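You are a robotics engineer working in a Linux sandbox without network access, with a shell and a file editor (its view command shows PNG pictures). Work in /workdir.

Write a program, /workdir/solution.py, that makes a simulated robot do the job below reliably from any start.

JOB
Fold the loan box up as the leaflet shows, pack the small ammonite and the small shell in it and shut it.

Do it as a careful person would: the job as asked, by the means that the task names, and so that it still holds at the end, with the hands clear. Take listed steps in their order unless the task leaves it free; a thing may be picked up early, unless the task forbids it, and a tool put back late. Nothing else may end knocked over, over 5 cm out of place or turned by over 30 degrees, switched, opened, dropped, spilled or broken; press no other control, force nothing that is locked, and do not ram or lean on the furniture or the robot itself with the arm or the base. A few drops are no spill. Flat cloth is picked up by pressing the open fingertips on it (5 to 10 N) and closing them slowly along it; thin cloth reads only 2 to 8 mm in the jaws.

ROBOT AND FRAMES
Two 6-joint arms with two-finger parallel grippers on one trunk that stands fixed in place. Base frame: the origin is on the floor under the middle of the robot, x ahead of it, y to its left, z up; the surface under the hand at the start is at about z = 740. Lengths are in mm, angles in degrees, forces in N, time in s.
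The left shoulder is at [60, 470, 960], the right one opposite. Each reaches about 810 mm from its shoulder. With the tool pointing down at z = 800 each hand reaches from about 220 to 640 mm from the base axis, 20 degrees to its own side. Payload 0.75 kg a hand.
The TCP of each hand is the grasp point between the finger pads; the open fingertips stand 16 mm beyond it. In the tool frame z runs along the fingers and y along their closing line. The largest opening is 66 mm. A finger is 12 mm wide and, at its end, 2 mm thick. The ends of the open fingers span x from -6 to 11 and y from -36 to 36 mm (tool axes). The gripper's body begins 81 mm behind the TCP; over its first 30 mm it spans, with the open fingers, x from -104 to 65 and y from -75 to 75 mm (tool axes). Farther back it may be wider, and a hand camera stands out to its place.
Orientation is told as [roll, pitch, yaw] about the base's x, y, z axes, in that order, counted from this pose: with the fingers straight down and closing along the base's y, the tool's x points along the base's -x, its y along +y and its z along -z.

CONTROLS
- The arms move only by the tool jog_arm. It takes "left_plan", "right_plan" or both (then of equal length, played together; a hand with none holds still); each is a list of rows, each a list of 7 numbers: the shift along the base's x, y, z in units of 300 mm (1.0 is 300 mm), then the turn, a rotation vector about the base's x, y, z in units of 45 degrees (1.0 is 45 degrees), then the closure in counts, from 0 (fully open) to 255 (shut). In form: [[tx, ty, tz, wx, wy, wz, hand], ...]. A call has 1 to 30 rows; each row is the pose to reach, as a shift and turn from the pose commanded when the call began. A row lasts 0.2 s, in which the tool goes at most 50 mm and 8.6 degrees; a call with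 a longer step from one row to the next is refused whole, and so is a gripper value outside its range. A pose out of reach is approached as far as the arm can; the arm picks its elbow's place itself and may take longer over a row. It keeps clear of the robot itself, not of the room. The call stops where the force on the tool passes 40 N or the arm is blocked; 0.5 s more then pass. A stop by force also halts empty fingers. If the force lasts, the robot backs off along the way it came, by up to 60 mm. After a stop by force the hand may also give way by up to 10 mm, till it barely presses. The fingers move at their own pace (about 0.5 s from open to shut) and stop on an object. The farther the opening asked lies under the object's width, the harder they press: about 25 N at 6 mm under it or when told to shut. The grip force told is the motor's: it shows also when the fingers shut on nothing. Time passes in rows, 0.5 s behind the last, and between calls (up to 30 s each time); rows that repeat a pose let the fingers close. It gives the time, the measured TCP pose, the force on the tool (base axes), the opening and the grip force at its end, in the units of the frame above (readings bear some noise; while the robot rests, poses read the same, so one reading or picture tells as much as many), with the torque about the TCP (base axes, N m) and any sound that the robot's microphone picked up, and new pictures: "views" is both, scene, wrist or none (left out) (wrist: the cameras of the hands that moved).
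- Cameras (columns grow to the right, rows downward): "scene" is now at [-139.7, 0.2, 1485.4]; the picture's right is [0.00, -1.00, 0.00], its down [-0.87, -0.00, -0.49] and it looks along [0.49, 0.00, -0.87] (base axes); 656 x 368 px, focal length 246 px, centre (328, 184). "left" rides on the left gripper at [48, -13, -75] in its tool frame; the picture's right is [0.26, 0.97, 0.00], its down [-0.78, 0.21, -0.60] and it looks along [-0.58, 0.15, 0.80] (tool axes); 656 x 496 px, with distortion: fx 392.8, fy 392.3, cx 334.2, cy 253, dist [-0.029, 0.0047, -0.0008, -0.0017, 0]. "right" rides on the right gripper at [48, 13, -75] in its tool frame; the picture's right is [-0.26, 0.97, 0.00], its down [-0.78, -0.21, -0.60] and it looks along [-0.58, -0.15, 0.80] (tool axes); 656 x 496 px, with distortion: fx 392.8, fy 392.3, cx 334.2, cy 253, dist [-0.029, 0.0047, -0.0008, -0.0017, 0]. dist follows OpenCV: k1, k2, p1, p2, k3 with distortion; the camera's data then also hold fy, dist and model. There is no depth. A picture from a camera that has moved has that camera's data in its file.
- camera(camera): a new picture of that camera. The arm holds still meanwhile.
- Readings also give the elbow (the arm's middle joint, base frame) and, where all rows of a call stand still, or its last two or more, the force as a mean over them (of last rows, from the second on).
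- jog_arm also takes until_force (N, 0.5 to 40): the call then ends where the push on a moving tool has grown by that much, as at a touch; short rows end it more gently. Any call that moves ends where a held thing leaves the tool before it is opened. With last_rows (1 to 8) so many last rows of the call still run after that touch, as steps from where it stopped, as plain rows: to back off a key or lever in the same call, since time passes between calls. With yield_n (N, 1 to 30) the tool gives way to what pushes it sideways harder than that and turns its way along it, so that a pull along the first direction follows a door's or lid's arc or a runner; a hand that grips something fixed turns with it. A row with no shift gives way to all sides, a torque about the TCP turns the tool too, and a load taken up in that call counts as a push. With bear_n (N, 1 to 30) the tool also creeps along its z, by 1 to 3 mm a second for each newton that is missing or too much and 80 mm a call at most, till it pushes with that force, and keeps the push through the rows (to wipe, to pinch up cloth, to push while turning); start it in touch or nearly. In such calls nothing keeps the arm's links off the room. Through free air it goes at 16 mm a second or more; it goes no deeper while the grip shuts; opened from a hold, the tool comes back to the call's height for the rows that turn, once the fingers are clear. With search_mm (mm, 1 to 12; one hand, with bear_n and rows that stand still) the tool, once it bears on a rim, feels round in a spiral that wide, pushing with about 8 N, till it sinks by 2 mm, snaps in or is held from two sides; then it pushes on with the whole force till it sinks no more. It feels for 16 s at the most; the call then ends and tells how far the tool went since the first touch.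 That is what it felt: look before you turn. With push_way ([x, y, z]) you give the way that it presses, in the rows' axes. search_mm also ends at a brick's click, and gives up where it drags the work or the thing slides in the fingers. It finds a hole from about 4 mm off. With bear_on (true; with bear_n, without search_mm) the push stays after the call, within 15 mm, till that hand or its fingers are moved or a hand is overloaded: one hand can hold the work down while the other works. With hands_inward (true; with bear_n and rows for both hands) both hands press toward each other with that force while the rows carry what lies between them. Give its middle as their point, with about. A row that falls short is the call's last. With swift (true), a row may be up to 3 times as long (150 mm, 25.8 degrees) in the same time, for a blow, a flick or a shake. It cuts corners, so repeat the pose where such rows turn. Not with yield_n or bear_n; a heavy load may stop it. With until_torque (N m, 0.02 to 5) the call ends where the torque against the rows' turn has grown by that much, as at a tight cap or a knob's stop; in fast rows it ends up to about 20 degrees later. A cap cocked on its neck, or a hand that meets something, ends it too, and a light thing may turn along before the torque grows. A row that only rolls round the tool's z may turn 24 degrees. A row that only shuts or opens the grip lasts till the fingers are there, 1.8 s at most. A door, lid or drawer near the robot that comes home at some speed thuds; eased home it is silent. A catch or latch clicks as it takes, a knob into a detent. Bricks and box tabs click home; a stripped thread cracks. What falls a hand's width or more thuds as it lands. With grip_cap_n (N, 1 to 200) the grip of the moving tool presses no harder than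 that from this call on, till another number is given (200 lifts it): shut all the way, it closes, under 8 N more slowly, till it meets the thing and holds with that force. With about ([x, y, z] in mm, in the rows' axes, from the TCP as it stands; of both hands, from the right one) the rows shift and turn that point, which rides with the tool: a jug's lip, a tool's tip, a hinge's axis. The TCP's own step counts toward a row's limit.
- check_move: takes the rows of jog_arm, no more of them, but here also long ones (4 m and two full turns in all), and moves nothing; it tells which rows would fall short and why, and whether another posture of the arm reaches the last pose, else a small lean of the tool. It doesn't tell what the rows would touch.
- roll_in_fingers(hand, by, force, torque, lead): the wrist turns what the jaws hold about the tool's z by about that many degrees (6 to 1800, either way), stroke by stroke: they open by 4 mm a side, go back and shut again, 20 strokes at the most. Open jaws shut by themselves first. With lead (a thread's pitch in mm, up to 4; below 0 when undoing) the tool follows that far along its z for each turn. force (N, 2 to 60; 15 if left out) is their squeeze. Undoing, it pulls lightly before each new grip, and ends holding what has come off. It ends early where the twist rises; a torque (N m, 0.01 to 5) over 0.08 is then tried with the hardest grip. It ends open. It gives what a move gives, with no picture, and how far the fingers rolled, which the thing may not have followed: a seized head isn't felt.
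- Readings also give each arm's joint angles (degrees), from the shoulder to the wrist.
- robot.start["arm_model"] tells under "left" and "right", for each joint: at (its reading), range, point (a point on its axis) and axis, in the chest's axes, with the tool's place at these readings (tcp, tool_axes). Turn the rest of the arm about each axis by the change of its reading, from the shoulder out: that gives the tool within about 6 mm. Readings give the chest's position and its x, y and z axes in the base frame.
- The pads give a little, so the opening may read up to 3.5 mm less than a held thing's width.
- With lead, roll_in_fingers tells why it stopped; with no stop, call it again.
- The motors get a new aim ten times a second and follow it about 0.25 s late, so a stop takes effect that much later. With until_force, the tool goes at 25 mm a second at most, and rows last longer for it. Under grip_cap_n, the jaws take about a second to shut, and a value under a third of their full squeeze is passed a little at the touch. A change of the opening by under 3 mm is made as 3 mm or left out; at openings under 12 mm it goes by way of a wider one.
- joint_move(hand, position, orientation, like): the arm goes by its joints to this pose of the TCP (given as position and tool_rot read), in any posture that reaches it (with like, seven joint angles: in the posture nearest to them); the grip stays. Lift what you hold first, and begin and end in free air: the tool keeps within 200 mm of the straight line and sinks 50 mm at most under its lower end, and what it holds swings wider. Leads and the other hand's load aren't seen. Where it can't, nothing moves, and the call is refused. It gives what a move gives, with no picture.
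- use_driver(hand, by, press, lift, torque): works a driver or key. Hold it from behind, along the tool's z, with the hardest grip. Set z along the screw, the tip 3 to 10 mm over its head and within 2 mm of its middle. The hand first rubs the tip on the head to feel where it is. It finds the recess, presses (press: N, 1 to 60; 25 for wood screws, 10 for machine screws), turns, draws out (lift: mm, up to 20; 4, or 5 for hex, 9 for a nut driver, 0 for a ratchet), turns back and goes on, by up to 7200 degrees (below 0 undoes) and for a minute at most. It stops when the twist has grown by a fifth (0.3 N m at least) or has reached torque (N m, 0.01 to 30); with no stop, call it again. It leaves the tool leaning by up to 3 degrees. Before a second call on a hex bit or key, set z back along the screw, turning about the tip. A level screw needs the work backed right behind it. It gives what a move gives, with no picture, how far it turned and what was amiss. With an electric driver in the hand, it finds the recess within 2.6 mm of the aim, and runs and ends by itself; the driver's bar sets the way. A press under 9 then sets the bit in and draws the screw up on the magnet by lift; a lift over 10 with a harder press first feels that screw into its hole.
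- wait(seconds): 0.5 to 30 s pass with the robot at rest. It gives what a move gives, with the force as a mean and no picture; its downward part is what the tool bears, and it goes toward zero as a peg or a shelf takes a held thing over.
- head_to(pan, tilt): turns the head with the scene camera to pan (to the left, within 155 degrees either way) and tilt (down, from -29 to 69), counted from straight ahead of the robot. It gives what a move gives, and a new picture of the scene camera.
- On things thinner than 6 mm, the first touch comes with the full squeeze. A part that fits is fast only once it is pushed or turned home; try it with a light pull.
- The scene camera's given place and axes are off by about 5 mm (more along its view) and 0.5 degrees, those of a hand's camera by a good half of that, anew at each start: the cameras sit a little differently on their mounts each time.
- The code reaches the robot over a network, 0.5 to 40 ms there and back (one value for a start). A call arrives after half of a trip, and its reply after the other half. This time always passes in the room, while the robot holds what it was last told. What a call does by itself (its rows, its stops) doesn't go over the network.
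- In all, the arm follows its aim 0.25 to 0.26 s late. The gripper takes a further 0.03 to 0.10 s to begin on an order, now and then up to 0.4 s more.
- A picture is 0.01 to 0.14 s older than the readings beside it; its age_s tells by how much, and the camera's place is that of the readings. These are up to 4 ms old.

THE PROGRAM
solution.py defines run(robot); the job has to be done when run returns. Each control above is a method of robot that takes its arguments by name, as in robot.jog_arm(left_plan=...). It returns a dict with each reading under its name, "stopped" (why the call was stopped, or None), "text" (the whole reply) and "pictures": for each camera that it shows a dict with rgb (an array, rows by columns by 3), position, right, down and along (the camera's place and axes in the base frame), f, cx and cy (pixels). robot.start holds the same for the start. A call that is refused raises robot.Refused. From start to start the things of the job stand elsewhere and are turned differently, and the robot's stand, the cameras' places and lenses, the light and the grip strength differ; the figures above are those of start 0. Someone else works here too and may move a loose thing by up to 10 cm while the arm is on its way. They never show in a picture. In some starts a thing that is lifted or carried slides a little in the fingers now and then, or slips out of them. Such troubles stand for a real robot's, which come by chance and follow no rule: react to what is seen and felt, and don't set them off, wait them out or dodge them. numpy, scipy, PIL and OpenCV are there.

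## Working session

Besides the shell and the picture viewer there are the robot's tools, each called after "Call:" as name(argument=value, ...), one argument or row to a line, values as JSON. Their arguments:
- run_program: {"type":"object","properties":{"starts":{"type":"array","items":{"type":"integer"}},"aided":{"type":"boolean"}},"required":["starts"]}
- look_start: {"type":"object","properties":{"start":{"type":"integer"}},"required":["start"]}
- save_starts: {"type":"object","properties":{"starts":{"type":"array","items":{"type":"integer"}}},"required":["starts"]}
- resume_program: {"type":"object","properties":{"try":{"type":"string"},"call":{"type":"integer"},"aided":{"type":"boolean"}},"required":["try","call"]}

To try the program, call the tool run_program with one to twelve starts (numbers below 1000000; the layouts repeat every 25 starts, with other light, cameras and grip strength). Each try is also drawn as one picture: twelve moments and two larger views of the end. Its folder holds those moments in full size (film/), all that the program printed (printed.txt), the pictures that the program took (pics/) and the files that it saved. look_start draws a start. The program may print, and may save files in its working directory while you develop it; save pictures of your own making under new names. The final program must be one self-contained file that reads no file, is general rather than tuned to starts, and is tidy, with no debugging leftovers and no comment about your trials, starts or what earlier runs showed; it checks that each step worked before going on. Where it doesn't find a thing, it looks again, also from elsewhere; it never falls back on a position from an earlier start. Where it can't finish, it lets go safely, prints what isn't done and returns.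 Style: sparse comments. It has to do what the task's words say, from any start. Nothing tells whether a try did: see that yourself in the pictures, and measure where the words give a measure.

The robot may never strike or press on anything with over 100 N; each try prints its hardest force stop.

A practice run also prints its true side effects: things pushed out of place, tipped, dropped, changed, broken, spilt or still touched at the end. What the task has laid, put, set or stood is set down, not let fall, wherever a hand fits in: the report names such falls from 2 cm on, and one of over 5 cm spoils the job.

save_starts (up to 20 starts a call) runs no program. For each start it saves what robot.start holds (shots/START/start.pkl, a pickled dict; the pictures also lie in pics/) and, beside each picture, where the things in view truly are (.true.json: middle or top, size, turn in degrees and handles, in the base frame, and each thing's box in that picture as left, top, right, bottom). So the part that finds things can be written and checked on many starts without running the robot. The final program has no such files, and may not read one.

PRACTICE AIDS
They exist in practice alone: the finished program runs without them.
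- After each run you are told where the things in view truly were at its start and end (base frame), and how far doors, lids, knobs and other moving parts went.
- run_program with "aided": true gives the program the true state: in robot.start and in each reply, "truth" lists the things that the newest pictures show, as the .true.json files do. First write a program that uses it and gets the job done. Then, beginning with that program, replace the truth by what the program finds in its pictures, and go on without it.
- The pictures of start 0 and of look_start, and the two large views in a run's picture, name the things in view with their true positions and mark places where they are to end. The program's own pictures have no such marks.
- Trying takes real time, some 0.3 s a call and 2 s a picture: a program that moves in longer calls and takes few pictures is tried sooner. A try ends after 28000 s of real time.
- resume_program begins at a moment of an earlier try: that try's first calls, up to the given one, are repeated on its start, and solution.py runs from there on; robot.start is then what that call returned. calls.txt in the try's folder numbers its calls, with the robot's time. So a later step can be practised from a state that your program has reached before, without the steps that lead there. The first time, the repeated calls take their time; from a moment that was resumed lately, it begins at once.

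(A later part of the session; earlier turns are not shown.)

```bash
cd /workdir && ls && wc -l src/*.py && cat src/a_kin.py src/b_box.py
```

```text
__pycache__
dev
m.png
m2.png
mosaic.png
old
pics
runs
shots
solution.py
src
start0
  109 src/a_kin.py
  103 src/b_box.py
  302 src/c_vision.py
  189 src/d_rig.py
   56 src/e_space.py
  204 src/f_hands.py
  554 src/g_job.py
 1517 total
"""Folds the loan box, packs the two fossils and shuts it. Lengths in mm, forces in N."""
from contextlib import contextmanager

import cv2
import numpy as np
from scipy.ndimage import map_coordinates
from scipy.spatial.transform import Rotation

TABLE = 740.0
HANDS = ("left", "right")
X, Y, Z = np.eye(3)
rad, deg = np.radians, np.degrees


class Trouble(Exception):
    """A step cannot be finished."""


def vec(*v):
    return np.array(v, float)


def unit(v):
    return v / np.linalg.norm(v, axis=-1, keepdims=True)


def rot(w):
    return cv2.Rodrigues(np.asarray(w, float))[0]


def rotvec(R):
    return Rotation.from_matrix(R).as_rotvec()


def angle_between(A, B):
    return np.arccos(np.clip(((A * B).sum() - 1) / 2, -1, 1))


def wrap(a):
    return (a + np.pi) % (2 * np.pi) - np.pi


# ---------------------------------------------------------------- kinematics

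SIDE = {"left": -1, "right": 1}
UPPER_ARM, ELBOW_BEND, FOREARM, HAND = 305.94, np.arctan2(60, 300), 300.0, 199.7
WRIST_TO_TOOL = np.array([[0, 0, 1.0], [0, 1, 0], [-1, 0, 0]])
DOWN = np.diag([-1.0, 1, -1])


def shoulder(hand):
    return vec(60, -470 * SIDE[hand], 960)


def chain(hand, q):
    """TCP, tool axes, and a point on and the direction of each joint's axis."""
    s, top = SIDE[hand], shoulder(hand)
    waist = rot(Z * s * q[0])
    elbow = top + waist @ rot(Y * (q[1] + ELBOW_BEND)) @ Z * UPPER_ARM
    fore = waist @ rot(Y * (q[1] + q[2] - np.pi / 2))
    wrist = elbow + fore[:, 0] * FOREARM
    rolled = fore @ rot(X * s * q[3])
    pitched = rolled @ rot(Y * q[4])
    R = pitched @ rot(X * s * q[5]) @ WRIST_TO_TOOL
    points = np.array([top, top, elbow, wrist, wrist, wrist])
    axes = np.array([s * Z, waist[:, 1], waist[:, 1], s * fore[:, 0], rolled[:, 1], s * pitched[:, 0]])
    return wrist + R[:, 2] * HAND, R, points, axes


def forward(hand, q):
    return chain(hand, q)[:2]


def inverse(hand, p, R):
    """Joint angles for a pose; beyond reach, those of the stretched arm."""
    s = SIDE[hand]
    d = p - R[:, 2] * HAND - shoulder(hand)
    azimuth, span = np.arctan2(d[1], d[0]), min(np.linalg.norm(d), UPPER_ARM + FOREARM - 0.1)
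    lift = np.arccos((UPPER_ARM ** 2 + span ** 2 - FOREARM ** 2) / (2 * UPPER_ARM * span))
    bend = np.arccos((UPPER_ARM ** 2 + FOREARM ** 2 - span ** 2) / (2 * UPPER_ARM * FOREARM))
    q1 = np.arctan2(np.hypot(d[0], d[1]), d[2]) - lift - ELBOW_BEND
    q2 = np.pi - bend + ELBOW_BEND
    M = (rot(Z * azimuth) @ rot(Y * (q1 + q2 - np.pi / 2))).T @ R @ WRIST_TO_TOOL.T
    return vec(s * azimuth, q1, q2, s * np.arctan2(M[1, 0], -M[2, 0]),
               np.arccos(np.clip(M[0, 0], -1, 1)), s * np.arctan2(M[0, 1], M[0, 2]))


def jacobian(hand, q):
    p, _, points, axes = chain(hand, q)
    return np.vstack([np.cross(axes, p - points).T, axes.T])


def weight_torques(hand, q):
    _, R, points, axes = chain(hand, q)
    links = ((0.8, points[1:3].mean(0), 2), (0.75, points[2:4].mean(0), 3), (0.9, points[3] + R @ vec(-15, 0, 90), 6))
    return sum((axes * np.cross(at - points, -9.81e-3 * kg * Z)).sum(1) * (np.arange(6) < n) for kg, at, n in links)


def read_pose(reply, hand):
    R = Rotation.from_euler("xyz", reply[hand + "_tool_rot"], degrees=True).as_matrix() @ DOWN
    return vec(*reply[hand + "_position"]), R


def tool_axes(pointing, closing):
    z = unit(vec(*pointing))
    y = unit(vec(*closing) - z * (z @ closing))
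    return np.column_stack([np.cross(y, z), y, z])


# ---------------------------------------------------------------- the box
# Box frame: origin in the middle of the floor panel, x to its near side, y to its lid.

CARD = 3.0
HALF_X, HALF_Y, WALL, LID = 81.5, 69.1, 49.1, 128.0
FRONT_TOP, INNER_TOP, INNER_END = -118.2, -124.9, -172.3
LID_ROOT, LID_END, FLAP_END = 118.1, 246.1, 287.9
EAR_ROOT, WING_ROOT, WING_END = 65.7, 77.1, 118.4


class Panel:
    """A part of the flat blank, made of convex pieces and hinged to its parent at `pivot`."""

    def __init__(self, parent, pivot, outward, *pieces):
        self.parent = parent
        self.pivot = vec(*pivot, 0)
        self.outward = vec(*outward, 0)
        self.axis = np.cross(self.outward, Z)
        self.solids = [np.array([(*p, z) for z in (-CARD / 2, CARD / 2) for p in piece]) for piece in pieces]
        self.bounds = self.solids[0].min(0), self.solids[0].max(0)
        self.span = ((self.solids[0] - self.pivot) @ self.outward).max()


def box_panels():
    def both(*half):
        return [*half, *((-x, y) for x, y in reversed(half))]

    tabs = [[(s * x, y) for x in (29, 61) for y in (INNER_END + 1, INNER_END - 3)] for s in (1, -1)]
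    panels = {
        "floor": Panel(None, (0, 0), (0, 0), both((HALF_X, -HALF_Y), (HALF_X, HALF_Y))),
        "front": Panel("floor", (0, -HALF_Y), (0, -1), both((83.2, -HALF_Y), (83.2, FRONT_TOP))),
        "top": Panel("front", (0, FRONT_TOP), (0, -1), both((79.2, FRONT_TOP), (78.9, INNER_TOP))),
        "inner": Panel("top", (0, INNER_TOP), (0, -1), both((78.9, INNER_TOP), (76.1, INNER_END)), *tabs),
        "back": Panel("floor", (0, HALF_Y), (0, 1), both((81.7, HALF_Y), (81.7, LID_ROOT))),
        "lid": Panel("back", (0, LID_ROOT), (0, 1), both((77.9, LID_ROOT), (77.9, LID_END))),
        "flap": Panel("lid", (0, LID_END), (0, 1), both((72.8, LID_END), (60.8, FLAP_END))),
    }
    side = [(HALF_X, -66.3), (130.9, -66.3), (130.9, 66.3), (HALF_X, 66.3)]
    wing = [(WING_ROOT, 124.9), (85.4, 126.6), (93.7, 132.2), (102.2, 141.6), (110.6, 154.7),
            (WING_END, 170.3), (WING_END, 224.6), (WING_ROOT, 240.7)]
    for s, name in ((1, "near"), (-1, "far")):
        panels[name + " side"] = Panel("floor", (s * HALF_X, 0), (s, 0), np.multiply(side, (s, 1)))
        for t, end, reach in ((-1, "front", 125.9), (1, "back", 122.7)):
            ear = [(85, EAR_ROOT), (85, reach), (119, reach), (129, reach - 20.2), (129, EAR_ROOT)]
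            panels[f"{name} {end} ear"] = Panel(name + " side", (s * 106.7, t * EAR_ROOT), (0, t),
                                                np.multiply(ear, (s, t)))
        panels[name + " wing"] = Panel("lid", (s * WING_ROOT, 182.3), (s, 0), np.multiply(wing, (s, 1)))
    return panels


PANELS = box_panels()
HINGES = [name for name in PANELS if name != "floor"]
SOLIDS = [(i, solid) for i, panel in enumerate(PANELS.values()) for solid in panel.solids]


def panel_frames(angles, origin, axes):
    """For each panel, (R, t) that takes a point of the flat blank to where it is."""
    frames = {"floor": (axes, origin)}
    for name, angle in zip(HINGES, angles):
        panel = PANELS[name]
        R, t = frames[panel.parent]
        fold = rot(panel.axis * angle)
        frames[name] = (R @ fold, t + R @ (panel.pivot - fold @ panel.pivot))
    return frames


def cast(points, eye):
    """Where the eye's rays through the points meet the table."""
    return eye + (points - eye) * (eye[2] - TABLE) / np.maximum(eye[2] - points[..., 2:], 20)


def shadows(frames, eye):
    """For each convex piece: its panel's number, and its outline as the eye sees it, on the blank and on the table."""
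    frames, pieces = list(frames.values()), []
    for i, solid in SOLIDS:
        shadow = cast(solid @ frames[i][0].T + frames[i][1], eye)
        order = cv2.convexHull(shadow[:, :2].astype(np.float32), returnPoints=False)[:, 0]
        pieces.append((i, solid[order], shadow[order]))
    return pieces


def outline(frames, eye):
    """Points where the eye sees the box against the table: their panel, place on the blank, and outward direction."""
    owner, spots, normals, fences = [], [], [], []
    for i, corners, shadow in shadows(frames, eye):
        outward = unit(np.cross(np.roll(shadow, -1, 0) - shadow, Z) + 1e-9)
        fences.append((outward, (outward * shadow).sum(1)))
        for a, b, normal in zip(corners, np.roll(corners, -1, 0), outward):
            count = int((np.linalg.norm(b - a) - 2) / 3)
            spots += [a + (b - a) * (k + 1) / (count + 1) for k in range(count)]
            owner += [i] * count
            normals += [normal] * count
    owner, spots, normals = map(np.array, (owner, spots, normals))
    beside = cast(place(frames, owner, spots), eye) + normals * vec(0.1, 3, 6)[:, None, None]
    free = np.all([((beside @ outward.T - offsets).max(2) > 0).all(0) for outward, offsets in fences], 0)
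    return owner[free], spots[free], normals[free]


def place(frames, owner, spots):
    R, t = map(np.array, zip(*frames.values()))
    return np.einsum("nij,nj->ni", R[owner], spots) + t[owner]
```

```bash
cd /workdir && cat src/c_vision.py
```

```text
# ---------------------------------------------------------------- seeing

WORK_AREA = (255, -450), (500, 300)


class View:
    """One picture with the readings that belong to it."""

    def __init__(self, name, reply, readings):
        data = reply["pictures"][name]
        self.name = name
        self.given = vec(*data["position"]), np.column_stack([data["right"], data["down"], data["along"]])
        self.focal = vec(data["f"], data.get("fy", data["f"]))
        self.centre = vec(data["cx"], data["cy"])
        self.dist = np.zeros(5) if data.get("dist") is None else vec(*data["dist"])
        self.q = inverse(name, *read_pose(readings, name)) if name in HANDS else None
        rgb = data["rgb"].astype(np.float32)
        smooth = cv2.GaussianBlur(rgb, (0, 0), 1.0)
        self.light = smooth.sum(2) + 30
        dark = (smooth.max(2) < 0.33 * np.percentile(smooth.max(2), 90)) & (smooth[..., 0] - smooth[..., 2] < 22)
        size = 9 if name in HANDS else 3
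        self.robot = cv2.dilate(cv2.morphologyEx(dark.astype(np.uint8), cv2.MORPH_OPEN, np.ones((size, size))),
                                np.ones((size - 2, size - 2))) > 0
        # Warmth is how much redder than the grey mat a pixel is, whatever its brightness.
        self.warmth = (smooth[..., 0] - smooth[..., 2]) / self.light
        table = Map(self, self.given, *WORK_AREA, 4.0)
        values = table.warmth[table.seen] if table.seen.sum() > 100 else self.warmth
        mat = np.median(values[values < np.percentile(values, 10) + 0.05])
        self.warmth -= mat
        self.tint = rgb[..., 0] - rgb[..., 2] - mat * (rgb.sum(2) + 30)
        self.red = rgb[..., 0]

    def project(self, camera, points):
        local = (points - camera[0]) @ camera[1]
        depth = np.maximum(local[..., 2], 1e-3)
        x, y = np.clip(local[..., 0] / depth, -2, 2), np.clip(local[..., 1] / depth, -2, 2)
        k1, k2, p1, p2, k3 = self.dist
        r = x * x + y * y
        g = 1 + r * (k1 + r * (k2 + r * k3))
        bent = np.stack([x * g + 2 * p1 * x * y + p2 * (r + 2 * x * x),
                         y * g + 2 * p2 * x * y + p1 * (r + 2 * y * y)], -1)
        return np.where(local[..., 2:] > 10, bent * self.focal + self.centre, -1e4)

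    def sample(self, image, at):
        return map_coordinates(np.where(self.robot, np.nan, image), [at[..., 1], at[..., 0]], order=1, cval=np.nan)


class Map:
    """A view laid flat on a level plane: rows run along x, columns along y."""

    def __init__(self, view, camera, low, high, step, height=TABLE):
        self.low, self.step, self.eye = vec(*low), step, camera[0]
        x, y = np.meshgrid(np.arange(low[0], high[0], step), np.arange(low[1], high[1], step), indexing="ij")
        self.points = np.stack([x, y, np.full(x.shape, height)], -1)
        at = view.project(camera, self.points).astype(np.float32)
        self.light, self.warmth, clear = (cv2.remap(image, at[..., 0], at[..., 1], cv2.INTER_LINEAR) for image in
                                          (view.light, view.warmth, (~view.robot).astype(np.float32)))
        self.seen = clear > 0.99
        self.card = np.clip((self.warmth - 0.06) / 0.025, -1, 1) * self.seen

    def covered(self, frames):
        """The cells behind the box."""
        mask = np.zeros(self.seen.shape, np.uint8)
        for _, _, shadow in shadows(frames, self.eye):
            cells = (shadow[:, :2] - self.low)[:, ::-1] / self.step
            cv2.fillConvexPoly(mask, np.round(cells * 16).astype(np.int32), 1, shift=4)
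        return mask

    def disc(self, radius):
        return cv2.getStructuringElement(cv2.MORPH_ELLIPSE, (int(radius / self.step) * 2 + 1,) * 2)

    def match(self, frames, reach):
        """The shift, within reach, that best lays the box on the card seen, and a score that is 1 in full view."""
        shape = self.covered(frames)
        ring, core = cv2.dilate(shape, self.disc(24)) - shape, cv2.erode(shape, self.disc(24))
        pattern = (shape - 0.8 * core - ring).astype(np.float32)
        n = int(reach / self.step) + 1
        scores = cv2.matchTemplate(np.pad(self.card.astype(np.float32), n), pattern, cv2.TM_CCORR)
        shifts = (np.moveaxis(np.indices(scores.shape), 0, -1) - n) * self.step
        scores = scores / np.abs(pattern).sum() - 0.02 * (shifts ** 2).sum(2) / reach ** 2
        return scores.max(), shifts.reshape(-1, 2)[scores.argmax()]


# The state: errors of each arm (joints, foot, camera mount), of the scene camera, the box's pose, its hinges,
# and a small error of the camera that is new for each picture.
SLOT = {"left": slice(0, 18), "right": slice(18, 36), "scene": slice(36, 42)}
BOX, FOLDS, SHAKE = slice(42, 48), slice(48, 48 + len(HINGES)), slice(48 + len(HINGES), 54 + len(HINGES))
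PLANAR = BOX.start + np.array([0, 1, 5])
FOLD = {name: FOLDS.start + i for i, name in enumerate(HINGES)}
ARM_SPREAD = np.r_[rad([1.2, 0.5, 0.5, 3, 3, 2]), 7, 4, 2, rad([0.3, 0.3, 0.01]), 2, 2, 2.5, rad([0.4, 0.4, 0.8])]
SCENE_SPREAD = np.r_[4, 4, 8, rad([0.5, 0.5, 0.5])]
SHAKE_SPREAD = np.r_[0.25, 0.25, 0.25, rad([0.06, 0.06, 0.06])]


class World:
    """Keeps one estimate of where the arms, the cameras and the box truly are, and refines it with each picture."""

    def __init__(self, start):
        self.x = np.zeros(SHAKE.stop)
        self.x[BOX][:3] = 380, 0, TABLE + CARD / 2
        spread = np.r_[ARM_SPREAD, ARM_SPREAD, SCENE_SPREAD, 120, 120, 0.1, rad([0.03, 0.03, 60]),
                       np.full(len(HINGES), 1e-3), SHAKE_SPREAD]
        self.P = np.diag(spread ** 2)
        self.mount = {}
        for hand in HANDS:
            (p, R), (eye, axes) = read_pose(start, hand), View(hand, start, start).given
            self.mount[hand] = (eye - p) @ R, rot(rotvec(R.T @ axes))

    def tool(self, hand, q, x=None):
        c = (self.x if x is None else x)[SLOT[hand]]
        p, R = forward(hand, q + c[:6])
        lean = rot(c[9:12])
        return shoulder(hand) + c[6:9] + lean @ (p - shoulder(hand)), lean @ R

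    def joints(self, hand, p, R):
        c = self.x[SLOT[hand]]
        lean = rot(c[9:12])
        return inverse(hand, shoulder(hand) + (p - shoulder(hand) - c[6:9]) @ lean, lean.T @ R) - c[:6]

    def camera(self, view, x=None):
        x = self.x if x is None else x
        eye, axes = view.given
        if view.name in HANDS:
            p, R = self.tool(view.name, view.q, x)
            eye, axes = p + R @ self.mount[view.name][0], R @ self.mount[view.name][1]
        error = x[SLOT[view.name]][-6:] + x[SHAKE]
        return eye + axes @ error[:3], axes @ rot(error[3:])

    def box(self, x=None):
        b = (self.x if x is None else x)[BOX]
        return b[:3].copy(), rot(vec(b[3], b[4], 0)) @ rot(Z * b[5])

    def frames(self, x=None):
        x = self.x if x is None else x
        return panel_frames(x[FOLDS], *self.box(x))

    def angle(self, name):
        return deg(self.x[FOLD[name]])

    def doubt(self, name):
        return deg(np.sqrt(self.P[FOLD[name], FOLD[name]]))

    def assume(self, index, value, spread):
        self.x[index] = value
        self.P[index, :] = self.P[:, index] = 0
        self.P[index, index] = spread ** 2

    def assume_box(self, spread, pose=None):
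        """Forgets all about the box's place but that it is near this (x, y, yaw)."""
        for i, value, s in zip(PLANAR, self.x[PLANAR] if pose is None else pose, (spread, spread, spread / 150)):
            self.assume(i, value, s)

    def assume_fold(self, name, angle, spread):
        self.assume(FOLD[name], rad(angle), rad(spread))

    def surroundings(self, view, x, step):
        centre = x[BOX][:2] + self.box(x)[1][:2, 1] * 40
        return Map(view, self.camera(view, x), centre - 400, centre + 400, step)

    def find_box(self, view, x, reach, turn):
        """The state with the box shifted and turned so that it best covers the card in the view, and its score."""
        flat, fits = self.surroundings(view, x, 4.0), []
        for by in np.linspace(-turn, turn, 2 * int(turn / rad(4)) + 3):
            turned = x + np.eye(len(x))[PLANAR[2]] * by
            score, shift = flat.match(self.frames(turned), reach)
            turned[PLANAR[:2]] += shift
            fits.append((score, turned))
        return max(fits, key=lambda fit: fit[0])

    def odds(self, flat, x, i, values):
        """How likely each value for one entry of the state is, by the card that the box then covers."""
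        fits = [flat.card[flat.covered(self.frames(np.where(np.arange(len(x)) == i, value, x))) > 0].sum() for value in values]
        logs = np.array(fits) / 10 - 0.5 * (values - self.x[i]) ** 2 / self.P[i, i]
        return np.exp(logs - logs.max()) / np.exp(logs - logs.max()).sum()

    def choices(self, i, about, narrowing=1.0):
        spread = np.sqrt(self.P[i, i])
        values = about + spread * narrowing * np.linspace(-3, 3, 41 if i >= FOLDS.start and spread > rad(12) else 13)
        return np.unique(np.clip(values, rad(-10), rad(135))) if i >= FOLDS.start else values

    def find_folds(self, view, x, loose):
        """Tries the loose values in turn for those with which the box best covers the card in the view."""
        flat, x = self.surroundings(view, x, 2.0), x.copy()
        for narrowing in (1, 0.3, 0.15):
            for i in loose:
                values = self.choices(i, x[i], narrowing)
                x[i] = values[self.odds(flat, x, i, values).argmax()]
        return x

    def unclear_folds(self, view, x, loose):
        """The hinges for which the view allows quite other angles too, each with its mean and spread."""
        flat = self.surroundings(view, x, 2.0)
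        for i in loose:
            values = self.choices(i, self.x[i])
            odds = self.odds(flat, x, i, values)
            spread = np.sqrt(odds @ (values - x[i]) ** 2)
            if spread > rad(6):
                yield i, odds @ values, max(rad(4), np.sqrt(odds @ (values - odds @ values) ** 2))

    def edges(self, view, x, image, least, reach):
        """Looks across the box's outline for the step from card to mat."""
        camera, frames = self.camera(view, x), self.frames(x)
        owner, spots, normals = outline(frames, camera[0])
        shadow = cast(place(frames, owner, spots), camera[0])
        at, along, out = (view.project(camera, shadow + d) for d in (0, np.cross(Z, normals), normals))
        across = unit((along - at)[:, ::-1] * (1, -1) + 1e-9)
        across *= np.sign(((out - at) * across).sum(1))[:, None]
        steps = np.arange(-reach - 1.5, reach + 1.51, 0.5)
        profile = view.sample(image, at[:, None] + across[:, None] * steps[:, None])
        in_view = np.isfinite(profile[:, np.abs(steps) < 2]).all(1)
        drop = np.nan_to_num(profile[:, :-6] - profile[:, 6:]) * (1 - 0.3 * np.abs(steps[3:-3]) / reach)
        k, n = np.clip(drop.argmax(1), 1, drop.shape[1] - 2), np.arange(len(at))
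        a, b, c = drop[n, k - 1], drop[n, k], drop[n, k + 1]
        offset = steps[k + 3] + 0.5 * np.clip(0.5 * (a - c) / np.minimum(a - 2 * b + c, -1e-6), -1, 1)
        found = b > least
        return owner[found], spots[found], (at + across * offset[:, None])[found], across[found], in_view.sum()

    def solve(self, view, x, owner, spots, at, across, scale):
        """Robust Gauss-Newton steps on the distances of the model's points from the lines seen."""
        def misfit(x):
            return ((view.project(self.camera(view, x), place(self.frames(x), owner, spots)) - at) * across).sum(1)

        prior = np.linalg.inv(self.P)
        loose = [i for i in FOLD.values() if self.P[i, i] > 2e-6]
        step = np.minimum(np.sqrt(np.diag(self.P)) * 1e-2, 1e-4)
        r, J = misfit(x), np.zeros((len(at), len(x)))
        for i in np.r_[SLOT[view.name], BOX, loose, SHAKE].astype(int):
            J[:, i] = (misfit(x + np.eye(len(x))[i] * step[i]) - r) / step[i]
        change = np.zeros(len(x))
        for _ in range(6):
            weight = 1 / (1 + ((r + J @ change) / scale) ** 2) / (2 * scale) ** 2
            information = prior + J.T @ (J * weight[:, None])
            change = -np.linalg.solve(information, J.T @ (weight * r) + prior @ (x - self.x))
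        return x + change, information, r + J @ change

    def explain(self, view, seen):
        """The likeliest state in which the view shows the box's floor plane as it does in the state `seen`."""
        grid = np.array([(a, b, 0) for a in range(-150, 151, 75) for b in range(-200, 301, 100)], float)
        at = view.project(self.camera(view, seen), place(self.frames(seen), np.zeros(len(grid), int), grid))
        shown = (np.abs(at - view.centre) < view.centre * 1.3).all(1)
        spots, at, x = np.repeat(grid[shown], 2, 0), np.repeat(at[shown], 2, 0), seen
        for _ in range(2):
            x = self.solve(view, x, np.zeros(len(at), int), spots, at, np.tile(np.eye(2), (len(at) // 2, 1)), 4.0)[0]
        return x

    def update(self, view, reach=0):
        """Takes a picture into the estimate if the box's outline, sought within reach, fits; tells whether it did."""
        x = self.x
        if reach:
            x = self.find_box(view, x, reach, min(reach / 150, rad(40)))[1]
            x = self.explain(view, self.find_box(view, x, 15, rad(3))[1])
        loose = [FOLD[name] for name in HINGES if self.doubt(name) > 3]
        if loose:
            x = self.find_folds(view, x, [*loose, *PLANAR])
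        size = 1.0 if view.name in HANDS else 0.4
        warm, tint = (np.clip(view.warmth, 0, 0.11), 0.035), (view.tint, 10)
        for image, reach, scale in ((warm, 24, 5), (warm, 12, 2.5), (warm, 6, 1), (tint, 3, 0.6), (tint, 3, 0.5)):
            *found, expected = self.edges(view, x, *image, max(2, round(reach * size)))
            if len(found[0]) < 25:
                return False
            x, information, r = self.solve(view, x, *found, max(scale * size, 0.5))
        surprise = (x - self.x) @ np.linalg.solve(self.P, x - self.x)
        self.quality = (np.abs(r) < 1.2).sum(), expected, surprise
        if (np.abs(r) < 1.2).sum() < max(40, 0.6 * expected) or surprise > 100:
            return False
        unclear = list(self.unclear_folds(view, x, loose))
        self.x, self.P = x, np.linalg.inv(information)
        for entry in (*unclear, *zip(range(SHAKE.start, SHAKE.stop), np.zeros(6), SHAKE_SPREAD)):
            self.assume(*entry)
        return True


FOSSIL_HEIGHT = 23.0


def find_fossils(world, view):
    """The middles of the small warm discs that lie free on the mat, the clearest first."""
    flat = Map(view, world.camera(view), (170, -500), (760, 500), 2.0)
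    known = flat.seen & (cv2.dilate(flat.covered(world.frames()), flat.disc(5)) == 0)
    warm = np.clip((flat.warmth - 0.03) / 0.03, 0, 1) * known
    mat = known & (np.abs(flat.warmth) < 0.03)
    if mat.sum() < 500:
        return []

    def mean(image, kernel):
        return cv2.filter2D(image.astype(np.float32), -1, kernel / kernel.sum(), borderType=cv2.BORDER_CONSTANT)

    ring = flat.disc(48) - np.pad(flat.disc(36), 6)
    dim = flat.light < 1.35 * np.median(flat.light[mat])
    score = mean(warm, flat.disc(20)) - mean(known & ~(mat & dim), ring) / np.maximum(mean(known, ring), 0.01)
    score *= mean(known, ring) > 0.5
    found = []
    while score.max() > 0.65:
        middle = flat.points.reshape(-1, 3)[score.argmax()]
        for _ in range(4):
            weight = warm * (np.linalg.norm(flat.points - middle, axis=2) < 36)
            middle = np.tensordot(weight, flat.points, 2) / weight.sum()
        score[np.linalg.norm(flat.points - middle, axis=2) < 46] = 0
        found.append(middle + (flat.eye - middle) * FOSSIL_HEIGHT / 2 / (flat.eye[2] - TABLE))
    return found
```

```bash
cd /workdir && cat src/d_rig.py src/e_space.py
```

```text
# ---------------------------------------------------------------- moving

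OPEN = 66.0
TIP_Z, TIP_X = 16.2, (-1.5, 8.5)
STIFFNESS = vec(110, 240, 220, 30, 90, 20)  # N m per radian
JOINT_LOW, JOINT_HIGH = rad([-100, -60, 24, -150, 14, -168]), rad([100, 67, 165, 150, 118, 168])
JOINT_PLAY = rad([60, 2.7, 10, 20, 7, 6])


class Stopped(Trouble):
    """The robot ended a move early."""


class Pose:
    """Where a hand is truly to be, with its opening and the force it is to exert."""

    def __init__(self, p, R, gap=OPEN, push=(0, 0, 0)):
        self.p, self.R, self.gap, self.push = vec(*p), R, gap, vec(*push)

    def shifted(self, by=(0, 0, 0), gap=None, push=(0, 0, 0)):
        return Pose(self.p + by, self.R, self.gap if gap is None else gap, push)

    def toward(self, other, share):
        return Pose(self.p + (other.p - self.p) * share, rot(rotvec(other.R @ self.R.T) * share) @ self.R,
                    self.gap + (other.gap - self.gap) * share, self.push + (other.push - self.push) * share)


class Servo:
    """Learns how far each joint of an arm lags its command by friction and weight, and commands that much more."""

    def __init__(self, hand, reply):
        self.hand = hand
        self.q = inverse(hand, *read_pose(reply, hand))
        self.friction, self.sag, self.trim = rad([0.2, 0.7, 0.48, 0.17, 0.15, 0.35]), rad([0, 0.16, 0.14, 0.7, 0, 0.7]), np.zeros(6)
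        self.P = np.diag(np.r_[np.zeros(6), rad([0.08, 0.2, 0.15, 0.08, 0.1, 0.12]), rad([0, 0.04, 0.08, 0.4, 0.3, 0.5]), np.zeros(6)] ** 2)
        self.way = np.zeros(6)
        self.aim = forward(hand, self.q - self.sag * weight_torques(hand, self.q))
        self.P[:6, :6] = np.diag(np.r_[3, 3, 4, rad([0.5, 0.5, 0.5])] ** 2)

    def reset(self, reply):
        self.aim, self.way = read_pose(reply, self.hand), np.zeros(6)
        self.P[:6, :] = self.P[:, :6] = 0
        self.P[:6, :6] = np.diag(np.r_[3, 3, 6, rad([0.7, 0.7, 0.7])] ** 2)

    def commands(self, joints, poses, at):
        """What to command, row by row, to pass through these joint angles."""
        aims = []
        self.sliding = np.zeros(6)
        for q, pose in zip(joints, poses):
            moves = np.abs(q - at) > rad(0.06)
            self.way = np.where(moves, np.sign(q - at), self.way)
            self.sliding = np.where(moves, np.where(self.sliding * self.way < 0, 0, self.sliding) + q - at, self.sliding)
            at = np.where(moves, q, at)
            load = jacobian(self.hand, q)[:3].T @ pose.push / 1000 / STIFFNESS
            aim = q + self.way * self.friction - self.sag * weight_torques(self.hand, q) + self.trim + load
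            aim = np.clip(aim, JOINT_LOW - JOINT_PLAY, JOINT_HIGH + JOINT_PLAY)
            aims.append(Pose(*forward(self.hand, aim), pose.gap))
        return aims

    def rows(self, aims):
        (p, R), self.aim = self.aim, (aims[-1].p, aims[-1].R)
        return [[*((a.p - p) / 300).tolist(), *(deg(rotvec(a.R @ R.T)) / 45).tolist(),
                 float(np.clip(255 * (1 - a.gap / OPEN), 0, 255))] for a in aims]

    def learn(self, q):
        """Takes in where a move through free air ended."""
        p, R = self.aim
        weight, moved = weight_torques(self.hand, q), min(1.0, np.linalg.norm(q - self.q))
        self.trim *= 1 - moved
        fade = np.r_[np.ones(18), np.full(6, 1 - moved)]
        self.P = self.P * fade * fade[:, None] + np.diag(np.r_[np.zeros(18), np.full(6, rad(0.1) ** 2 * (2 * moved + 0.05))])
        commanded = inverse(self.hand, p, R)
        turn = np.eye(6)
        turn[3:, 3:] = R
        use = np.abs(self.sliding) > rad(0.1)
        H = np.hstack([-np.linalg.pinv(jacobian(self.hand, commanded)) @ turn, np.diag(self.way), -np.diag(weight), np.eye(6)])[use]
        miss = (commanded - q - self.way * self.friction + self.sag * weight - self.trim)[use]
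        spread = H @ self.P @ H.T
        noise = rad(0.08) ** 2
        noise = noise + np.maximum(0, miss ** 2 / 4 - np.diag(spread) - noise)
        gain = self.P @ H.T @ np.linalg.inv(spread + np.diag(noise))
        change = gain @ miss
        self.P = self.P - gain @ H @ self.P
        self.aim = p + change[:3], R @ rot(change[3:6])
        self.friction = np.maximum(self.friction + change[6:12], rad(0.03))
        self.sag, self.trim = self.sag + change[12:18], self.trim + change[18:]


class Rig:
    """The robot, moved in true coordinates."""

    def __init__(self, robot):
        self.robot, self.reply, self.clicks = robot, robot.start, 0
        self.world = World(robot.start)
        self.servo = {hand: Servo(hand, robot.start) for hand in HANDS}
        self.goal = {hand: self.pose(hand) for hand in HANDS}

    def pose(self, hand):
        return Pose(*self.world.tool(hand, self.servo[hand].q), self.reply[hand + "_finger_gap"])

    def play(self, paths, free=True, **options):
        """Plays one pose per row, for one hand or both; `free` tells that the last pose touches nothing."""
        count, aims, rows = max(map(len, paths.values())), {}, {hand: [] for hand in paths}
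        for hand, path in paths.items():
            servo, path = self.servo[hand], path + path[-1:] * (count - len(path))
            last, *joints = [self.world.joints(hand, s.p, s.R) for s in (self.goal[hand], *path)]
            aims[hand] = [Pose(*servo.aim, path[0].gap), *servo.commands(joints, path, servo.q if free else last)]
            self.goal[hand] = path[-1]
        for i in range(count):
            n = 1 + int(max(max(np.linalg.norm(a[i + 1].p - a[i].p) / 49, deg(angle_between(a[i + 1].R, a[i].R)) / 8.4)
                            for a in aims.values()))
            for hand, a in aims.items():
                rows[hand] += [a[i].toward(a[i + 1], (k + 1) / n) for k in range(n)]
        count = max(map(len, rows.values()))
        for first in range(0, count, 30):
            plans = {hand + "_plan": self.servo[hand].rows(rows[hand][first:first + 30]) for hand in paths}
            self.reply = self.robot.jog_arm(**plans, **options)
            self.clicks += self.reply["text"].count("click")
            for hand, servo in self.servo.items():
                q = inverse(hand, *read_pose(self.reply, hand))
                if self.reply["stopped"]:
                    servo.reset(self.reply)
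                elif hand in paths and free and first + 30 >= count:
                    servo.learn(q)
                servo.q = q
            if self.reply["stopped"]:
                self.goal = {hand: self.pose(hand) for hand in HANDS}
                raise Stopped(self.reply["stopped"])

    def between(self, hand, a, b, step):
        """Rows along a straight line, turning the tool the way the joints can."""
        qa, qb = self.world.joints(hand, a.p, a.R), self.world.joints(hand, b.p, b.R)
        turns = [forward(hand, qa + (qb - qa) * s)[1] for s in np.linspace(0, 1, 5)]
        turn = sum(np.linalg.norm(rotvec(A @ B.T)) for A, B in zip(turns, turns[1:]))
        n = int(max(1, np.ceil(np.linalg.norm(b.p - a.p) / step), np.ceil(deg(turn) / min(5.5, step / 2)), np.ceil(abs(b.gap - a.gap) / 22)))
        poses = [a.toward(b, (i + 1) / n) for i in range(n)]
        if turn > rad(45):
            for i, pose in enumerate(poses):
                pose.R = self.world.tool(hand, qa + (qb - qa) * (i + 1) / n)[1]
        return poses

    def path(self, hand, poses, step):
        return [s for a, b in zip([self.goal[hand], *poses], poses) for s in self.between(hand, a, b, step)]

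    def move(self, hand, *poses, step=30.0, **options):
        self.play({hand: self.path(hand, poses, step)}, **options)

    def push(self, hand, *poses, step=8.0, **options):
        self.move(hand, *poses, step=step, free=False, **options)

    def grip(self, hand, gap, rows=5, **options):
        """Opens or shuts the fingers on the spot, and tells their opening."""
        goal = self.goal[hand]
        self.play({hand: [goal.shifted(gap=gap, push=goal.push)] * rows}, free=False, **options)
        return self.pose(hand).gap

    def settle(self, hand, within=0.8):
        for _ in range(4):
            if np.linalg.norm(self.pose(hand).p - self.goal[hand].p) < within:
                break
            self.play({hand: [self.goal[hand]]})

    def view(self, name):
        return View(name, self.robot.camera(camera=name), self.reply)


def tip(R, gap=0.0, finger=0):
    """From the TCP to the lowest corner of a fingertip (finger: its sign along the tool's y)."""
    share = np.clip(0.5 - 3 * R[2, 0], 0, 1)
    return R @ vec(TIP_X[0] + (TIP_X[1] - TIP_X[0]) * share, finger * gap / 2, TIP_Z)


def touching(R, point, push=(0, 0, 0), gap=0.0, outward=None):
    """The pose with the fingertips at a point; with `outward`, only the finger that lies that way."""
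    finger = 0 if outward is None else np.sign(R[:, 1] @ outward)
    return Pose(point - tip(R, gap, finger), R, gap, push)


def pinching(R, point, push=(0, 0, 0), gap=0.0):
    """The pose with a point midway between the ends of the fingers."""
    return Pose(point - R @ vec(np.mean(TIP_X), 0, TIP_Z), R, gap, push)


def posture(toward, lean, closing, camera=-1):
    """Tool axes for fingers that point down and lean toward a direction; the camera is behind (-1) or ahead (1)."""
    R = tool_axes(toward * np.sin(rad(lean)) - Z * np.cos(rad(lean)), closing)
    return R if R[:, 0] @ toward * camera > 0 else R * (-1, -1, 1)


# ---------------------------------------------------------------- keeping clear

class Blocks:
    """Boxes, given by opposite corners in one frame."""

    def __init__(self, corners, origin=np.zeros(3), axes=np.eye(3)):
        corners = np.array(corners, float).reshape(-1, 2, 3)
        self.middle, self.half = corners.mean(1), np.abs(corners[:, 1] - corners[:, 0]) / 2
        self.origin, self.axes = origin, axes

    def distance(self, points):
        beyond = np.abs(((points - self.origin) @ self.axes)[:, None] - self.middle) - self.half
        return (np.linalg.norm(np.maximum(beyond, 0), axis=2) + np.minimum(beyond.max(2), 0)).min()


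BODY = [((-36, -78, -102), (28, 78, -71)), ((-112, -25, -135), (0, 25, -96)),
        ((28, -26, -100), (65, 26, -67)), ((-27, -27, -215), (27, 27, -100))]
FINGER = [((-3, 0, 2), (10, 6, 16)), ((-9, 0, -15), (14, 13, 2)), ((-18, 0, -32), (20, 20, -15)),
          ((-27, 0, -71), (27, 27, -32))]


def edge_points(corners, spacing=16):
    points = []
    for low, high in corners:
        lines = [np.linspace(a, b, int((b - a) / spacing) + 2) for a, b in zip(low, high)]
        grid = np.stack(np.meshgrid(*lines), -1).reshape(-1, 3)
        points.append(grid[((grid == low) | (grid == high)).sum(1) >= 2])
    return np.vstack(points)


BODY_POINTS, FINGER_POINTS = edge_points(BODY), edge_points(FINGER)


def hand_points(pose):
    finger = FINGER_POINTS + Y * pose.gap / 2
    return pose.p + np.vstack([BODY_POINTS, finger, finger * (1, -1, 1)]) @ pose.R.T


def hand_blocks(pose):
    finger = np.array(FINGER) + Y * pose.gap / 2
    return Blocks([*BODY, *finger, *finger * (1, -1, 1)], pose.p, pose.R)


def hands_apart(a, b):
    return min(hand_blocks(a).distance(hand_points(b)), hand_blocks(b).distance(hand_points(a)))


PLATFORM = Blocks([((-300, -560, 0), (190, 560, 833))])


def room_for(pose):
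    """How far a hand stays from the robot's platform and from the leaflet that leans back behind the work."""
    points = hand_points(pose)
    return min(PLATFORM.distance(points), (530 + 0.7 * (points[:, 2] - TABLE) - points[:, 0]).min())
```

```bash
cd /workdir && cat src/f_hands.py
```

```text
# ---------------------------------------------------------------- getting about

OTHER = {"left": "right", "right": "left"}
INWARD = {"left": -Y, "right": Y}
PARKED = {"left": Pose((300, 430, 960), DOWN), "right": Pose((300, -430, 960), DOWN)}
BLANK_MIDDLE = vec(0, 56, 0)


def level(direction):
    return unit(direction * (1, 1, 0))


class Hands:
    """What the two hands do at every step: travel, look, hold the box down and shift it."""

    def __init__(self, robot):
        self.rig = Rig(robot)
        self.world = self.rig.world
        self.random = np.random.default_rng(0)
        self.holder = None

    def on_box(self, x, y, z=CARD / 2):
        origin, axes = self.world.box()
        return origin + axes @ vec(x, y, z)

    def reaches(self, hand, pose):
        q = self.world.joints(hand, pose.p, pose.R)
        return (JOINT_LOW < q).all() and (q < JOINT_HIGH).all()

    def fits(self, hand, pose):
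        return self.reaches(hand, pose) and room_for(pose) > 20 and hands_apart(pose, self.rig.goal[OTHER[hand]]) > 20

    def travel(self, hand, pose):
        """Goes up, across and down to a pose; by way of the arm's own side if the other hand is near."""
        frames = list(self.world.frames().values())
        top = max(TABLE + 55, *((solid @ frames[i][0][2]).max() + frames[i][1][2] for i, solid in SOLIDS))
        a, b = (s.shifted(Z * max(0, top + 45 - s.p[2])) for s in (self.rig.goal[hand], pose))
        other = self.rig.goal[OTHER[hand]]
        for aside in (0, 80, 160):
            c, d = (s.shifted(-INWARD[hand] * aside) for s in (a, b))
            if all(hands_apart(s, other) > 15 for s in self.rig.between(hand, c, d, 40)[:-1]):
                break
        self.rig.move(hand, *((a, c, d, b, pose) if aside else (a, b, pose)), step=40)

    def park(self, *hands):
        for hand in hands:
            self.travel(hand, PARKED[hand])

    def withdraw(self, hand):
        """Opens the fingers a little and draws them back along their length."""
        goal = self.rig.goal[hand]
        gap = min(OPEN, self.rig.pose(hand).gap + 14)
        self.rig.push(hand, goal.shifted(gap=gap), goal.shifted(gap=gap), goal.shifted(gap=gap),
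                      goal.shifted(Z * 15 - goal.R[:, 2] * 35, gap), step=12, grip_cap_n=200)

    def take_in(self, view, hinges=()):
        """Fits the box to a view: near where it should be, else farther off, else with other angles."""
        world = self.world
        known = world.x.copy(), world.P.copy()
        for spread, reach, give in ((5, 30, 2.9), (50, 130, 2.9), (10, 50, 12)):
            world.assume_box(spread)
            for name in HINGES:
                if name not in hinges:
                    world.assume_fold(name, world.angle(name), give if world.angle(name) > 3 else give / 10)
            if world.update(view, reach):
                return True
            world.x, world.P = known[0].copy(), known[1].copy()
        return False

    def facing(self, hand, R, point, distance, raised=0.05):
        """The pose in which the hand's camera sees a point a little above the gap between the fingers."""
        eye, axes = self.world.mount[hand]
        return Pose(point - R @ (eye + distance * unit(axes[:, 2] - raised * axes[:, 1])), R)

    def see(self, hand, spot=(0, 0), measure=(), check=()):
        """Looks at a spot of the box, from other sides if need be, till the box and the hinges to measure are found."""
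        found = False
        for turn, distance in ((0, 330), (50, 330), (-50, 330), (0, 430), (90, 380), (-90, 380)):
            heading = rot(Z * rad(turn)) @ INWARD[hand]
            pose = self.facing(hand, posture(heading, 0, np.cross(Z, heading)), self.on_box(*spot), distance)
            if not self.fits(hand, pose):
                continue
            self.travel(hand, pose)
            found |= self.take_in(self.rig.view(hand), (*measure, *check))
            if found and all(self.world.doubt(name) < 3 for name in measure):
                return
        if not found and not self.take_in(self.rig.view("scene"), (*measure, *check)):
            raise Trouble("the box is not to be seen")

    def calibrate(self, hand, count):
        """Looks at the flat blank in many postures, from which the arm's and the camera's errors follow."""
        poses, joints = [], []
        for _ in range(4000):
            spot = self.on_box(*self.random.uniform((-40, -100), (40, 200)))
            toward = rot(Z * self.random.uniform(-1.2, 1.2)) @ level(spot - shoulder(hand))
            R = posture(toward, self.random.uniform(0, 42), np.cross(Z, toward)) @ rot(Z * self.random.uniform(-3, 3))
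            pose = self.facing(hand, R, spot, self.random.uniform(190, 330), 0.15)
            if unit(pose.p + R @ self.world.mount[hand][0] - spot)[2] > 0.65 and 840 < pose.p[2] < 1000 and pose.p[0] > 280 and self.fits(hand, pose):
                poses.append(pose)
                joints.append(self.world.joints(hand, pose.p, pose.R))
            if len(poses) == 80:
                break
        joints, chosen = np.array(joints) * (2, 2, 1, 1, 2, 1), [0]
        while len(chosen) < min(count, len(poses)):
            chosen.append(np.linalg.norm(joints[:, None] - joints[chosen], axis=2).min(1).argmax())
        seen = 0
        for i in sorted(chosen, key=lambda i: joints[i, 5]):
            self.travel(hand, poses[i])
            view = self.rig.view(hand)
            seen += self.world.update(view, 60) or self.take_in(view)
        self.park(hand)
        return seen

    def hold(self, hand, x, y, force, lean=40, camera=-1, z=CARD / 2):
        """Presses a spot of the box onto the table."""
        self.let_go()
        pose = touching(posture(INWARD[hand], lean, X, camera), self.on_box(x, y, z), gap=20)
        self.make_way(hand, pose)
        self.travel(hand, pose.shifted(Z * 6))
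        self.rig.settle(hand, 1.5)
        self.holder = hand, pose.shifted(push=-force * Z)
        self.rig.push(*self.holder, step=3)

    def brace(self, force):
        """The holding hand's row for taking up a push of the working hand."""
        hand, pose = self.holder
        return pose.shifted(push=pose.push + force)

    def let_go(self):
        if self.holder:
            hand, pose = self.holder
            self.holder = None
            self.rig.push(hand, pose.shifted(), pose.shifted(Z * 30))

    def make_way(self, hand, pose):
        """Sends the other hand to its own side if it is near where this one is to go."""
        other = self.rig.goal[OTHER[hand]]
        if min(hands_apart(other, pose.shifted(Z * up)) for up in (0, 80, 160)) < 50:
            self.travel(OTHER[hand], other.shifted(-INWARD[OTHER[hand]] * 150 + Z * 30))

    def arrange(self, x, y, spots, lean):
        """Drags the box till its floor is at (x, y) and its lid points to the right."""
        self.let_go()
        for _ in range(8):
            error = vec(x, y, np.pi) - self.world.x[PLANAR]
            error[2] = wrap(error[2])
            if abs(error[0]) < 7 and abs(error[1]) < 12 and abs(error[2]) < rad(4):
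                return
            self.drag(*self.plan_drag(error, spots, lean))
            self.see("right", (0, 40))
        raise Trouble("the box does not follow the fingers")

    def plan_drag(self, error, spots, lean):
        """Two fingertips' places on the box, for as much of the way as both hands reach."""
        start = self.world.x[PLANAR]
        middles = [vec(*pose[:2], TABLE + CARD) + rot(Z * pose[2]) @ BLANK_MIDDLE for pose in (start, start + error)]

        def carried(spot, share):
            middle = middles[0] + (middles[1] - middles[0]) * share
            return middle + rot(Z * (start[2] + error[2] * share)) @ (vec(*spot, 0) - BLANK_MIDDLE)

        def tracks(hand, share):
            for spot in spots:
                points = np.array([carried(spot, share * s) for s in np.linspace(0, 1, 5)])
                toward = level(points[2] - shoulder(hand) + INWARD[hand] * 400)
                for less in (0, 10, 20):
                    R = posture(toward, lean - less, np.cross(Z, toward)) @ rot(Z * SIDE[hand] * np.pi / 2)
                    poses = [touching(R, point) for point in points]
                    if points[:, 0].min() > 265 and all(self.reaches(hand, s) and room_for(s) > 12 for s in poses):
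                        yield points, poses
                        break

        def worth(pair):
            (a, _), (b, _) = pair
            stretch = max(np.linalg.norm(p - shoulder(hand), axis=1).max() for p, hand in zip((a, b), HANDS))
            return min(np.linalg.norm(a[0] - b[0]), 200) - 0.5 * stretch

        for share in (1, 0.6, 0.35, 0.2):
            rights = list(tracks("right", share))
            for (_, left), (_, right) in sorted(((a, b) for a in tracks("left", share) for b in rights),
                                                key=worth, reverse=True):
                if min(map(hands_apart, left, right)) > 25 and (left[0].p - right[0].p)[1] > 0:
                    return {"left": left, "right": right}, (*carried((0, 0), share)[:2], start[2] + error[2] * share)
        raise Trouble("the box is out of reach")

    def drag(self, tracks, end):
        rig = self.rig
        for hand, track in tracks.items():
            self.make_way(hand, track[0])
            self.travel(hand, track[0].shifted(Z * 6))
            rig.settle(hand, 2)
        count = 1 + int(max(np.linalg.norm(t[-1].p - t[0].p) for t in tracks.values()) / 28)
        rows = {}
        for hand, track in tracks.items():
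            push = 4.5 * level(track[-1].p - track[0].p) - 10 * Z
            rows[hand] = [track[0].shifted(Z * 3), track[0], *(track[0].shifted(push=-f * Z) for f in (5, 10, 10)),
                          *(a.toward(b, (k + 1) / count).shifted(push=push)
                            for a, b in zip(track, track[1:]) for k in range(count)),
                          *(track[-1].shifted(push=-f * Z) for f in (10, 5, 0)),
                          *(track[-1].shifted(Z * up) for up in (5, 15, 35))]
        rig.play(rows, free=False)
        self.world.assume_box(8, end)
```

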